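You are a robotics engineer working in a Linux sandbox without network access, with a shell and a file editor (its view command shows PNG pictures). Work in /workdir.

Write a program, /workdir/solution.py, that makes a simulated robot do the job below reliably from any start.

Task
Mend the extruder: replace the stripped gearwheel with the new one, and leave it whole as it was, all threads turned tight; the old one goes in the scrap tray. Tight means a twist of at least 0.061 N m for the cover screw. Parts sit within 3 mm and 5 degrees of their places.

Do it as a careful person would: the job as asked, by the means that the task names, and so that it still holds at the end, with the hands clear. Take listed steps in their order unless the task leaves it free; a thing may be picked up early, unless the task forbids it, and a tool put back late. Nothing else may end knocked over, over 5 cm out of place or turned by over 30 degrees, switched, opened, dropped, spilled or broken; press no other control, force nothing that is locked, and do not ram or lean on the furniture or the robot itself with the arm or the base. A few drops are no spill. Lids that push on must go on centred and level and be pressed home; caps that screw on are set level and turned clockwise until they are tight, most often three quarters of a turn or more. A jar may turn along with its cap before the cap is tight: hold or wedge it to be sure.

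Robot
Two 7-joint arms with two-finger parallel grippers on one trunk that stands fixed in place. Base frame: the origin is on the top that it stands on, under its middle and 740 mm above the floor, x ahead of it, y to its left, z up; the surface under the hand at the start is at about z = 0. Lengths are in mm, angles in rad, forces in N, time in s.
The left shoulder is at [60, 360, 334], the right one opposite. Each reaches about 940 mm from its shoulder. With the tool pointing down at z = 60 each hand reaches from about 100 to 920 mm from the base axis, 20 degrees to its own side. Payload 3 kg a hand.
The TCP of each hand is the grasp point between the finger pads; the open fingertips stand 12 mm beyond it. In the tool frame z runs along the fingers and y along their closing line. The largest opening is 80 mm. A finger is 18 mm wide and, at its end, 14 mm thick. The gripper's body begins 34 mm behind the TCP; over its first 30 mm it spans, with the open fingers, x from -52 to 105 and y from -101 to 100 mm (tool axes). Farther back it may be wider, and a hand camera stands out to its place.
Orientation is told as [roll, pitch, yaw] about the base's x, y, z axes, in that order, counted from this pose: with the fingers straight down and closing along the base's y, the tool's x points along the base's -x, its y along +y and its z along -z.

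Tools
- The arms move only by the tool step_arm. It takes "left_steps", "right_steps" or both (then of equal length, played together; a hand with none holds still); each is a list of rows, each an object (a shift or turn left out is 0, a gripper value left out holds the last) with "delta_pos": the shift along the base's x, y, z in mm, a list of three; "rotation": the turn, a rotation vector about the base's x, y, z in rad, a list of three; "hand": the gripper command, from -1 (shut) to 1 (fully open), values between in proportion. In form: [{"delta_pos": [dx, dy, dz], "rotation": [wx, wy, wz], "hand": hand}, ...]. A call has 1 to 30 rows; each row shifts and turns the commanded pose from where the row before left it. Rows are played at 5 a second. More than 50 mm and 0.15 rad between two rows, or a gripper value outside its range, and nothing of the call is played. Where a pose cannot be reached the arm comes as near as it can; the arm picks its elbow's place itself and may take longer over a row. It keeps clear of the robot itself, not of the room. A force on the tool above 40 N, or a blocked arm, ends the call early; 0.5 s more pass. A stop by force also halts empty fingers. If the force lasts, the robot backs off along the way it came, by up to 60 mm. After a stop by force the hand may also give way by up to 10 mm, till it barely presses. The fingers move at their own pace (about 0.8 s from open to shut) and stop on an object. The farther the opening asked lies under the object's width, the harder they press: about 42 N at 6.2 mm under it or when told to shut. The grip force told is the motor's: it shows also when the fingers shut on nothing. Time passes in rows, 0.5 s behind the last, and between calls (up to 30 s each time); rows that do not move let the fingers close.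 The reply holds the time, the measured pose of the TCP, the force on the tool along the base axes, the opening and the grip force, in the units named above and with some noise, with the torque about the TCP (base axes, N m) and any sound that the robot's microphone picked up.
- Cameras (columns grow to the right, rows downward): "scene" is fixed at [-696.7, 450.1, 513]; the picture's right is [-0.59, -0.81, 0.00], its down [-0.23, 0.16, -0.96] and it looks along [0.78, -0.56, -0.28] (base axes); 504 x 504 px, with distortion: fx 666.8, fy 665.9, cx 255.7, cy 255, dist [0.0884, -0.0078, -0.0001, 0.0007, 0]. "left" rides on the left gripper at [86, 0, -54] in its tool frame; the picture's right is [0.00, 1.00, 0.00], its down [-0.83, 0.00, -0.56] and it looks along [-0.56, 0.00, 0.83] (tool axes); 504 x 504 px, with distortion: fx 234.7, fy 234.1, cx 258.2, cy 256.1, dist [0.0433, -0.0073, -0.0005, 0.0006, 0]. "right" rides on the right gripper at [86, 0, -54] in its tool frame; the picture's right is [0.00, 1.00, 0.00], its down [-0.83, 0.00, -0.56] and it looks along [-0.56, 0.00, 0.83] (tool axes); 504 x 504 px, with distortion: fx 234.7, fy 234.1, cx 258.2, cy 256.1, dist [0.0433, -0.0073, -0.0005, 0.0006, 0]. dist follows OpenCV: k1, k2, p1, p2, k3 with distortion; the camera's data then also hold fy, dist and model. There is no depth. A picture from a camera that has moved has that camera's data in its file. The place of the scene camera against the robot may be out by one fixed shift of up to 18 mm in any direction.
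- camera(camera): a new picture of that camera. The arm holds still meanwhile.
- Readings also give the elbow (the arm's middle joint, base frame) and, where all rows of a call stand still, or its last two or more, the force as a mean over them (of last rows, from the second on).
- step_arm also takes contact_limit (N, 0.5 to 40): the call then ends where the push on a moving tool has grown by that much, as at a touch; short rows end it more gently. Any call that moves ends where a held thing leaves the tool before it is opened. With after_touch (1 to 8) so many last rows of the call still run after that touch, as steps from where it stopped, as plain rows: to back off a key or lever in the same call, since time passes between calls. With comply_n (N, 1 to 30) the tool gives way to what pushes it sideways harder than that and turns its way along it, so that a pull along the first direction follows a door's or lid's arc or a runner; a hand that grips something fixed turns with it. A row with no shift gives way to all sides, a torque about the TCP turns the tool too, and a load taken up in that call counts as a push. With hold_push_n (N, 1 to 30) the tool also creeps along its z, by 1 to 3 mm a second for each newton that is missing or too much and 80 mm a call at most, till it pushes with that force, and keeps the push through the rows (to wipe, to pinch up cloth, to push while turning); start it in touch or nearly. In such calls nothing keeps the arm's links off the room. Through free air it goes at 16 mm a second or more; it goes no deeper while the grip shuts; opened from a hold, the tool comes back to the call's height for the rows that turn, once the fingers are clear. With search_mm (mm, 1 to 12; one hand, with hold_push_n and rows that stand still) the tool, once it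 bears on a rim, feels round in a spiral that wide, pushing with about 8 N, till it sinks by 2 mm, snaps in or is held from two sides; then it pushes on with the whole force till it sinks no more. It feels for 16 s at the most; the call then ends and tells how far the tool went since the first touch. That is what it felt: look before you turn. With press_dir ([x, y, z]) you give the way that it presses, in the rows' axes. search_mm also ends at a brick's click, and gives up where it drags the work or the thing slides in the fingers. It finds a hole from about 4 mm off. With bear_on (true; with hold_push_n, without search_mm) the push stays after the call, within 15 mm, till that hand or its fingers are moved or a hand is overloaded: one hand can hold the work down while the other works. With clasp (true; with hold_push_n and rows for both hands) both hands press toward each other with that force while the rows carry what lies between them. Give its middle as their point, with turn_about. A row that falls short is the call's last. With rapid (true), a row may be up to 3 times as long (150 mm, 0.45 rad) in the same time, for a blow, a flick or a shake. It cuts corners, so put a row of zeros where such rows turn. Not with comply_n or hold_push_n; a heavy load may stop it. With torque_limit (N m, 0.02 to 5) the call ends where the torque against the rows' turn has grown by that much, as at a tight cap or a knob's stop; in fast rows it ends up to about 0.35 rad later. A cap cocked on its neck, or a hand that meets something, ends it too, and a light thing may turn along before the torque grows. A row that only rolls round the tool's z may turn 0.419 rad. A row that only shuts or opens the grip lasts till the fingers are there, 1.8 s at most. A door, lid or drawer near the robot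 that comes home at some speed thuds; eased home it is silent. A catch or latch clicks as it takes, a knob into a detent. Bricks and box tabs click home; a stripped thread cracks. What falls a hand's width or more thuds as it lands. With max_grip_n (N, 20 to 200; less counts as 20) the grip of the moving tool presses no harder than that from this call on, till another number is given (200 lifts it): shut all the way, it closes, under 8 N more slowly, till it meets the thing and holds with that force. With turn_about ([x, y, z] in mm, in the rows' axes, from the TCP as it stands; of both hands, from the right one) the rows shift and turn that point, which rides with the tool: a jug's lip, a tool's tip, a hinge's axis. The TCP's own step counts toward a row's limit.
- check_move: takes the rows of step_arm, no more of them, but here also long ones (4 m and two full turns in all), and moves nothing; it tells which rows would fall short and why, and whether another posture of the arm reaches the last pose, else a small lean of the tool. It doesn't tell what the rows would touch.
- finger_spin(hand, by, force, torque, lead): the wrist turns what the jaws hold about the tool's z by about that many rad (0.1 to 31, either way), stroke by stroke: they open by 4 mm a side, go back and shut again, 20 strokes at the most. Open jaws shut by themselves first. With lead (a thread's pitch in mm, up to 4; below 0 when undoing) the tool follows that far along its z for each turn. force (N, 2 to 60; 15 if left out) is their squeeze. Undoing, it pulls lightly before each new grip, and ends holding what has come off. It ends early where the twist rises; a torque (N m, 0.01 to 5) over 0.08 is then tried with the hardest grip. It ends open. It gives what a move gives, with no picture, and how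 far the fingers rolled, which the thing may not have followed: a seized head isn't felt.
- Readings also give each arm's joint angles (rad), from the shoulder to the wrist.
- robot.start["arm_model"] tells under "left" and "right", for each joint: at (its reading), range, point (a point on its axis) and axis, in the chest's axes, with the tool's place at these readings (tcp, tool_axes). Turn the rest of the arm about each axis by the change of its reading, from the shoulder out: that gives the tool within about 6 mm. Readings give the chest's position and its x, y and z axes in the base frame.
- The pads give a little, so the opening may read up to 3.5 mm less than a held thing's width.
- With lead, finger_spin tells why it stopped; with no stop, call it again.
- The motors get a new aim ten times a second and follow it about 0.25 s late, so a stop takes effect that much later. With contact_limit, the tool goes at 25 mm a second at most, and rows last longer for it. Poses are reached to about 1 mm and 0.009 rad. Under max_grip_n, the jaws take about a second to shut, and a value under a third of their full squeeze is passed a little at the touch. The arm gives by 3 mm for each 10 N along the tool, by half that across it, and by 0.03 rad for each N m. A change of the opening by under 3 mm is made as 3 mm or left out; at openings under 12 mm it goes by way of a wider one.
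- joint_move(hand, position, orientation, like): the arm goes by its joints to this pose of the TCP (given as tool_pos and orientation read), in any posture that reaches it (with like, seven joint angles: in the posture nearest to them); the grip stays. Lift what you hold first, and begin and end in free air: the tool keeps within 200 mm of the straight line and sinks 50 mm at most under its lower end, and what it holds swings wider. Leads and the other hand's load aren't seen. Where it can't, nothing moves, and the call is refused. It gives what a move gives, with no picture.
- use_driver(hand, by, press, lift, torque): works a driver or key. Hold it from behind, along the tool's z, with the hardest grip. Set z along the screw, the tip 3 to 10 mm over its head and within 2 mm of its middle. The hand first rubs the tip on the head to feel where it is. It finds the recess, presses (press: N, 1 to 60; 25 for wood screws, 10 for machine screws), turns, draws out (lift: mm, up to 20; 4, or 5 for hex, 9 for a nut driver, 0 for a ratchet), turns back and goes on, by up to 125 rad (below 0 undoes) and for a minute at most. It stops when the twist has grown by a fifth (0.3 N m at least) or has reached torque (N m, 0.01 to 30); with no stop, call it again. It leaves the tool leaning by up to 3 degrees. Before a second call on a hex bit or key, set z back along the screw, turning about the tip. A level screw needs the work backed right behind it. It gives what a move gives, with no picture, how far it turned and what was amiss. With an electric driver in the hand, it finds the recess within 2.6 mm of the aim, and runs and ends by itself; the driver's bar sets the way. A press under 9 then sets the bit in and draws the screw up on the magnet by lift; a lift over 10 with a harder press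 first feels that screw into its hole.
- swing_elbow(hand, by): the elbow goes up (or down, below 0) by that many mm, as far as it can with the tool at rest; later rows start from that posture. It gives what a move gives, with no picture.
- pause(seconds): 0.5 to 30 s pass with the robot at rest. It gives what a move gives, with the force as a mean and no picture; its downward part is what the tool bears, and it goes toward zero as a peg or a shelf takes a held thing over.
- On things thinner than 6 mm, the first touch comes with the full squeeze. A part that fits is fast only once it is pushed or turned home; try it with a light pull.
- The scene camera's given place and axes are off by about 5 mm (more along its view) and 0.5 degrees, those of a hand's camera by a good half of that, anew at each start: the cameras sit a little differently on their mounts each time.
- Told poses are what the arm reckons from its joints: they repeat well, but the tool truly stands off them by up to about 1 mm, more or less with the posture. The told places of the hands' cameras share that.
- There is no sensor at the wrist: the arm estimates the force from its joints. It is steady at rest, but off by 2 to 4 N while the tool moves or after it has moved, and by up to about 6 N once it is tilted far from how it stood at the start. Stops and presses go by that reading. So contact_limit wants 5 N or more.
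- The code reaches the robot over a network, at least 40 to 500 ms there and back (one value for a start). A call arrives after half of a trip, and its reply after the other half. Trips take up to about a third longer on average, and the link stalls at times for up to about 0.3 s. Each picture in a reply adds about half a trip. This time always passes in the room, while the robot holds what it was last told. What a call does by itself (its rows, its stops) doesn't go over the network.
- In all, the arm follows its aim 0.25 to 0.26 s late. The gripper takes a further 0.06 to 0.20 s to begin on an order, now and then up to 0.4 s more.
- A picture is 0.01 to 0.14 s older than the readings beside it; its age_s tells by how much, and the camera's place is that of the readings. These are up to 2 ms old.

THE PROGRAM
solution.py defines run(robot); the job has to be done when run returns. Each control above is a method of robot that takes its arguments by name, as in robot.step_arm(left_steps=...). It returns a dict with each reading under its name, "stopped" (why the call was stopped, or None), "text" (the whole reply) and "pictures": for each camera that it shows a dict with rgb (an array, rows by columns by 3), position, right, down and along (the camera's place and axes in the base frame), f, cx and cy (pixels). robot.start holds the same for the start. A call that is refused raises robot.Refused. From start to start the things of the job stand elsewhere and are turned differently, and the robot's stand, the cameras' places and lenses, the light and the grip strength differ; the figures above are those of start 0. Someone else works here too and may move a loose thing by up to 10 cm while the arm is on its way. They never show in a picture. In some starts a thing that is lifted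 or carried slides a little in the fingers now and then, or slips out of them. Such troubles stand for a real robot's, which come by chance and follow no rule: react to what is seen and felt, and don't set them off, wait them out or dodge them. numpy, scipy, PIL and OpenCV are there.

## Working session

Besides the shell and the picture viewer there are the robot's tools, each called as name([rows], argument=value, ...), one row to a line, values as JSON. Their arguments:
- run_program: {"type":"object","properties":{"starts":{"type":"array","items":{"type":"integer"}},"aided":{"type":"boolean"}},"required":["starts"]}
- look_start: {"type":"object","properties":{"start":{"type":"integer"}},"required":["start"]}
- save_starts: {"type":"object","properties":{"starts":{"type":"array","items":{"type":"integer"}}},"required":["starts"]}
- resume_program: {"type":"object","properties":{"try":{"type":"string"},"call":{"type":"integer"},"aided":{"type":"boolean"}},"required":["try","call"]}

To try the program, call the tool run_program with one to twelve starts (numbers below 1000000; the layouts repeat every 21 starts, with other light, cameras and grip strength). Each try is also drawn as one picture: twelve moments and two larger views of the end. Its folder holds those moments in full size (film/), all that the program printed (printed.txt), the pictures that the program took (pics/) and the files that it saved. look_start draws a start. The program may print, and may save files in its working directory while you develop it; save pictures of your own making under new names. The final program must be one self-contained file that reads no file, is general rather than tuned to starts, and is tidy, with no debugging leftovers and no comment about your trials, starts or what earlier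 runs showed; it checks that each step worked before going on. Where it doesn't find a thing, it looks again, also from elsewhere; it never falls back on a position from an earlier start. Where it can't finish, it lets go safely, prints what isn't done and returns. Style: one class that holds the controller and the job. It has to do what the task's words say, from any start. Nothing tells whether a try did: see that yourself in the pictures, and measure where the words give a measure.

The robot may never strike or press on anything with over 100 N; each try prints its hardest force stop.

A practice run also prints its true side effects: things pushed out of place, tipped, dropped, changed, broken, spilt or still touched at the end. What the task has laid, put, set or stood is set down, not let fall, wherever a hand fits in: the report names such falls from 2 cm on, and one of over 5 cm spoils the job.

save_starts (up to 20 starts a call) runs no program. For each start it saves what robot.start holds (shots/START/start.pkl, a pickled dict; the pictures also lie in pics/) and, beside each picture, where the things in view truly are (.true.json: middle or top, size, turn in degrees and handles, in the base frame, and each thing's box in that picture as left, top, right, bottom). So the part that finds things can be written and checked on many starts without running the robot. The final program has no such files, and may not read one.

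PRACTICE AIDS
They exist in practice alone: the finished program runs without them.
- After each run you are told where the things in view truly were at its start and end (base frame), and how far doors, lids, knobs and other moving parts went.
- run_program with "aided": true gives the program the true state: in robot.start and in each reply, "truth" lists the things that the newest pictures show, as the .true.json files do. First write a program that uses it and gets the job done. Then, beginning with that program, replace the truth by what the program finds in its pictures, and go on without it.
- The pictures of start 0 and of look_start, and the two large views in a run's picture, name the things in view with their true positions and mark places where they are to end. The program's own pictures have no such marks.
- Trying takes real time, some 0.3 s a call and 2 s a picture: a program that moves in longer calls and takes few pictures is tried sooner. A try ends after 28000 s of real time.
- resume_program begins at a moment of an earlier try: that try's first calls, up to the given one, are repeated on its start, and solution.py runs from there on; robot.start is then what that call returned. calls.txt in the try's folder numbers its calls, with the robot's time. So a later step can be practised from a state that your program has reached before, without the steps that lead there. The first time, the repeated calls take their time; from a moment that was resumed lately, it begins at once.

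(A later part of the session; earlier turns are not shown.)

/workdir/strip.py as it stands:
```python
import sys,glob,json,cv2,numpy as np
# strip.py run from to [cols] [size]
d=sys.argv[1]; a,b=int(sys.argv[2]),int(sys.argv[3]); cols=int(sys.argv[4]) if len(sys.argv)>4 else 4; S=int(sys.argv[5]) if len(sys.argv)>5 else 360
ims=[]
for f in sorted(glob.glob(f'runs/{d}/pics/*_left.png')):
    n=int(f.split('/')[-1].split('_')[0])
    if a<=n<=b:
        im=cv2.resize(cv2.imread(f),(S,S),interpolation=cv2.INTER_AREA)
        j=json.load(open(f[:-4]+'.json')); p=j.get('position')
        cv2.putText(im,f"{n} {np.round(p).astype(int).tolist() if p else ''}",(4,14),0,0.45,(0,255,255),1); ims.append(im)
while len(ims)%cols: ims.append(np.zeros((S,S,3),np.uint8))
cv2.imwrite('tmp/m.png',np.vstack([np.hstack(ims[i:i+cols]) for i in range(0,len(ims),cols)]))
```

```bash
cd /workdir; cmp solution.py old/solution_055.py && echo same; grep -n "open(\|pickle\|truth\|print(" solution.py; grep -c "^class" solution.py; ls runs/056_start246/pics | grep left.png | cut -c1-3 | tr '\n' ' '; python3 strip.py 056_start246 218 330 6 280
```

```text
same
1738:            print("The extruder is mended.")
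1740:            print(f"Stopped, as {trouble}. Not done: {', '.join(name for name, _ in steps)}.")
1
000 007 010 015 019 022 026 029 033 039 093 099 149 153 156 159 164 173 176 184 187 190 195 198 204 205 212 215 219 223 228 233 236 241 242 280 287 290 293 298 301 306 307 317 320 323 326 330 333 338 343 346 360 401 406 447 451 472 492 
```

View /workdir/tmp/m.png

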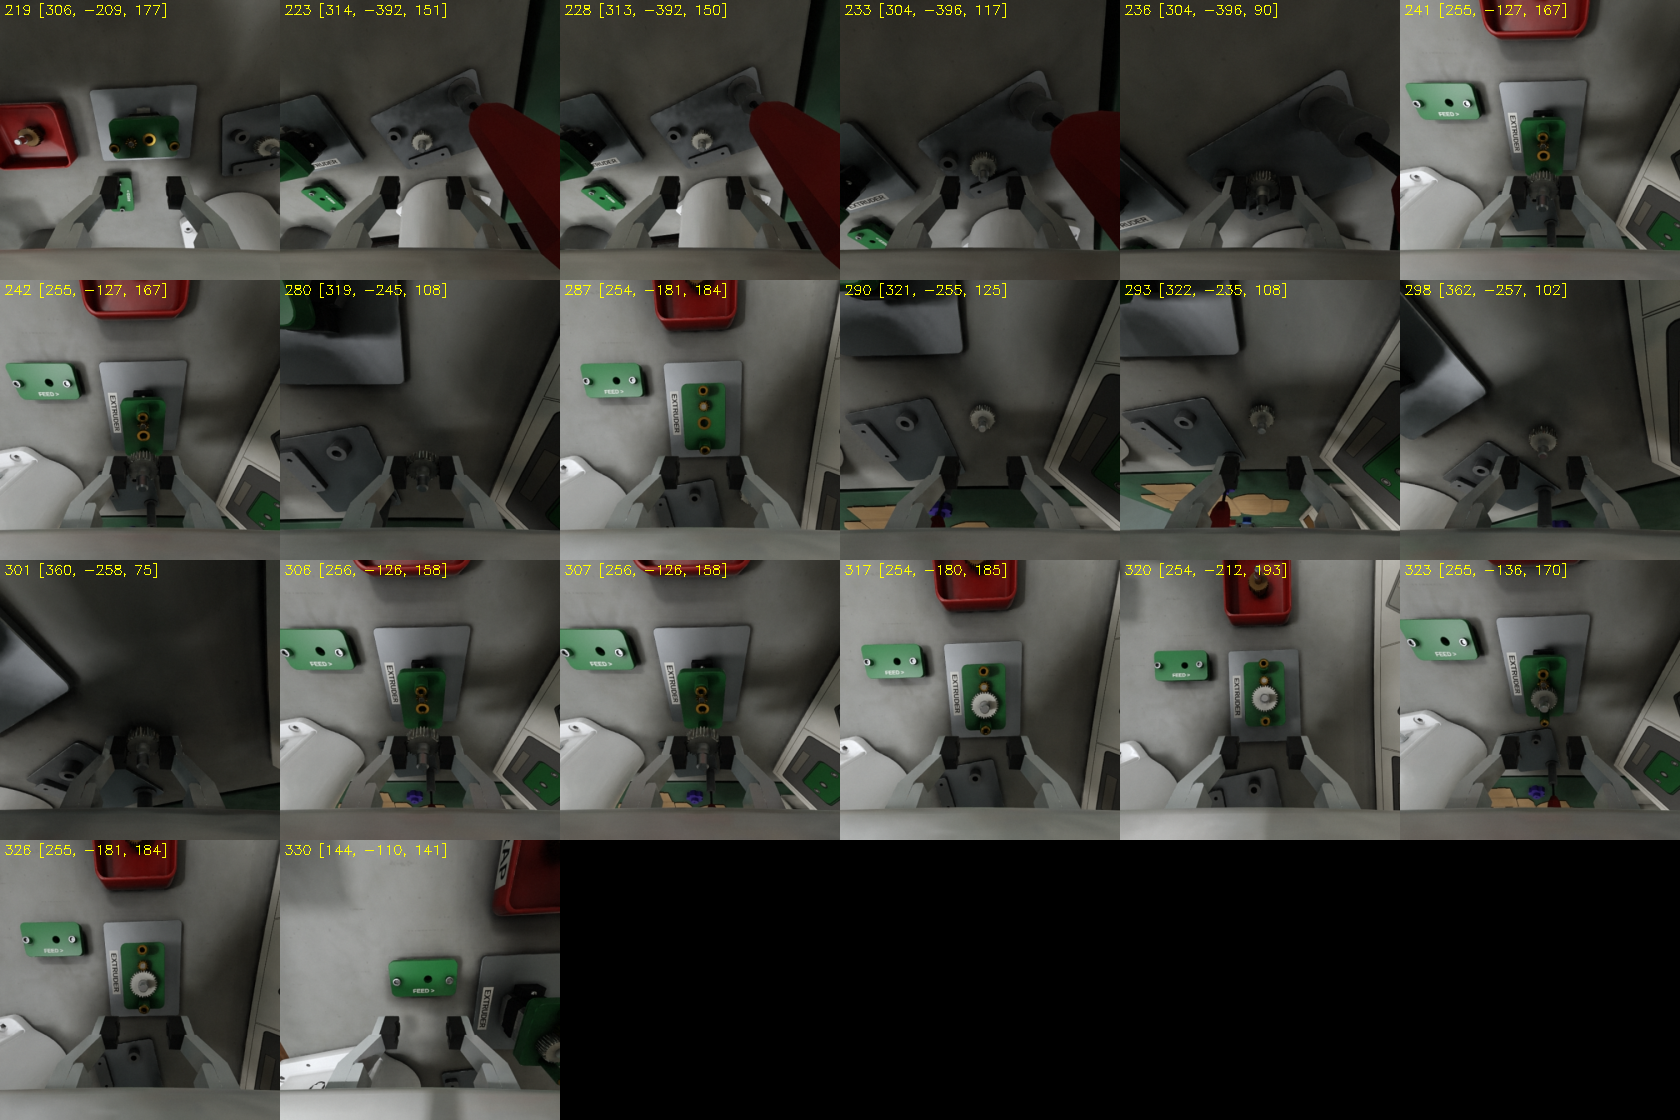

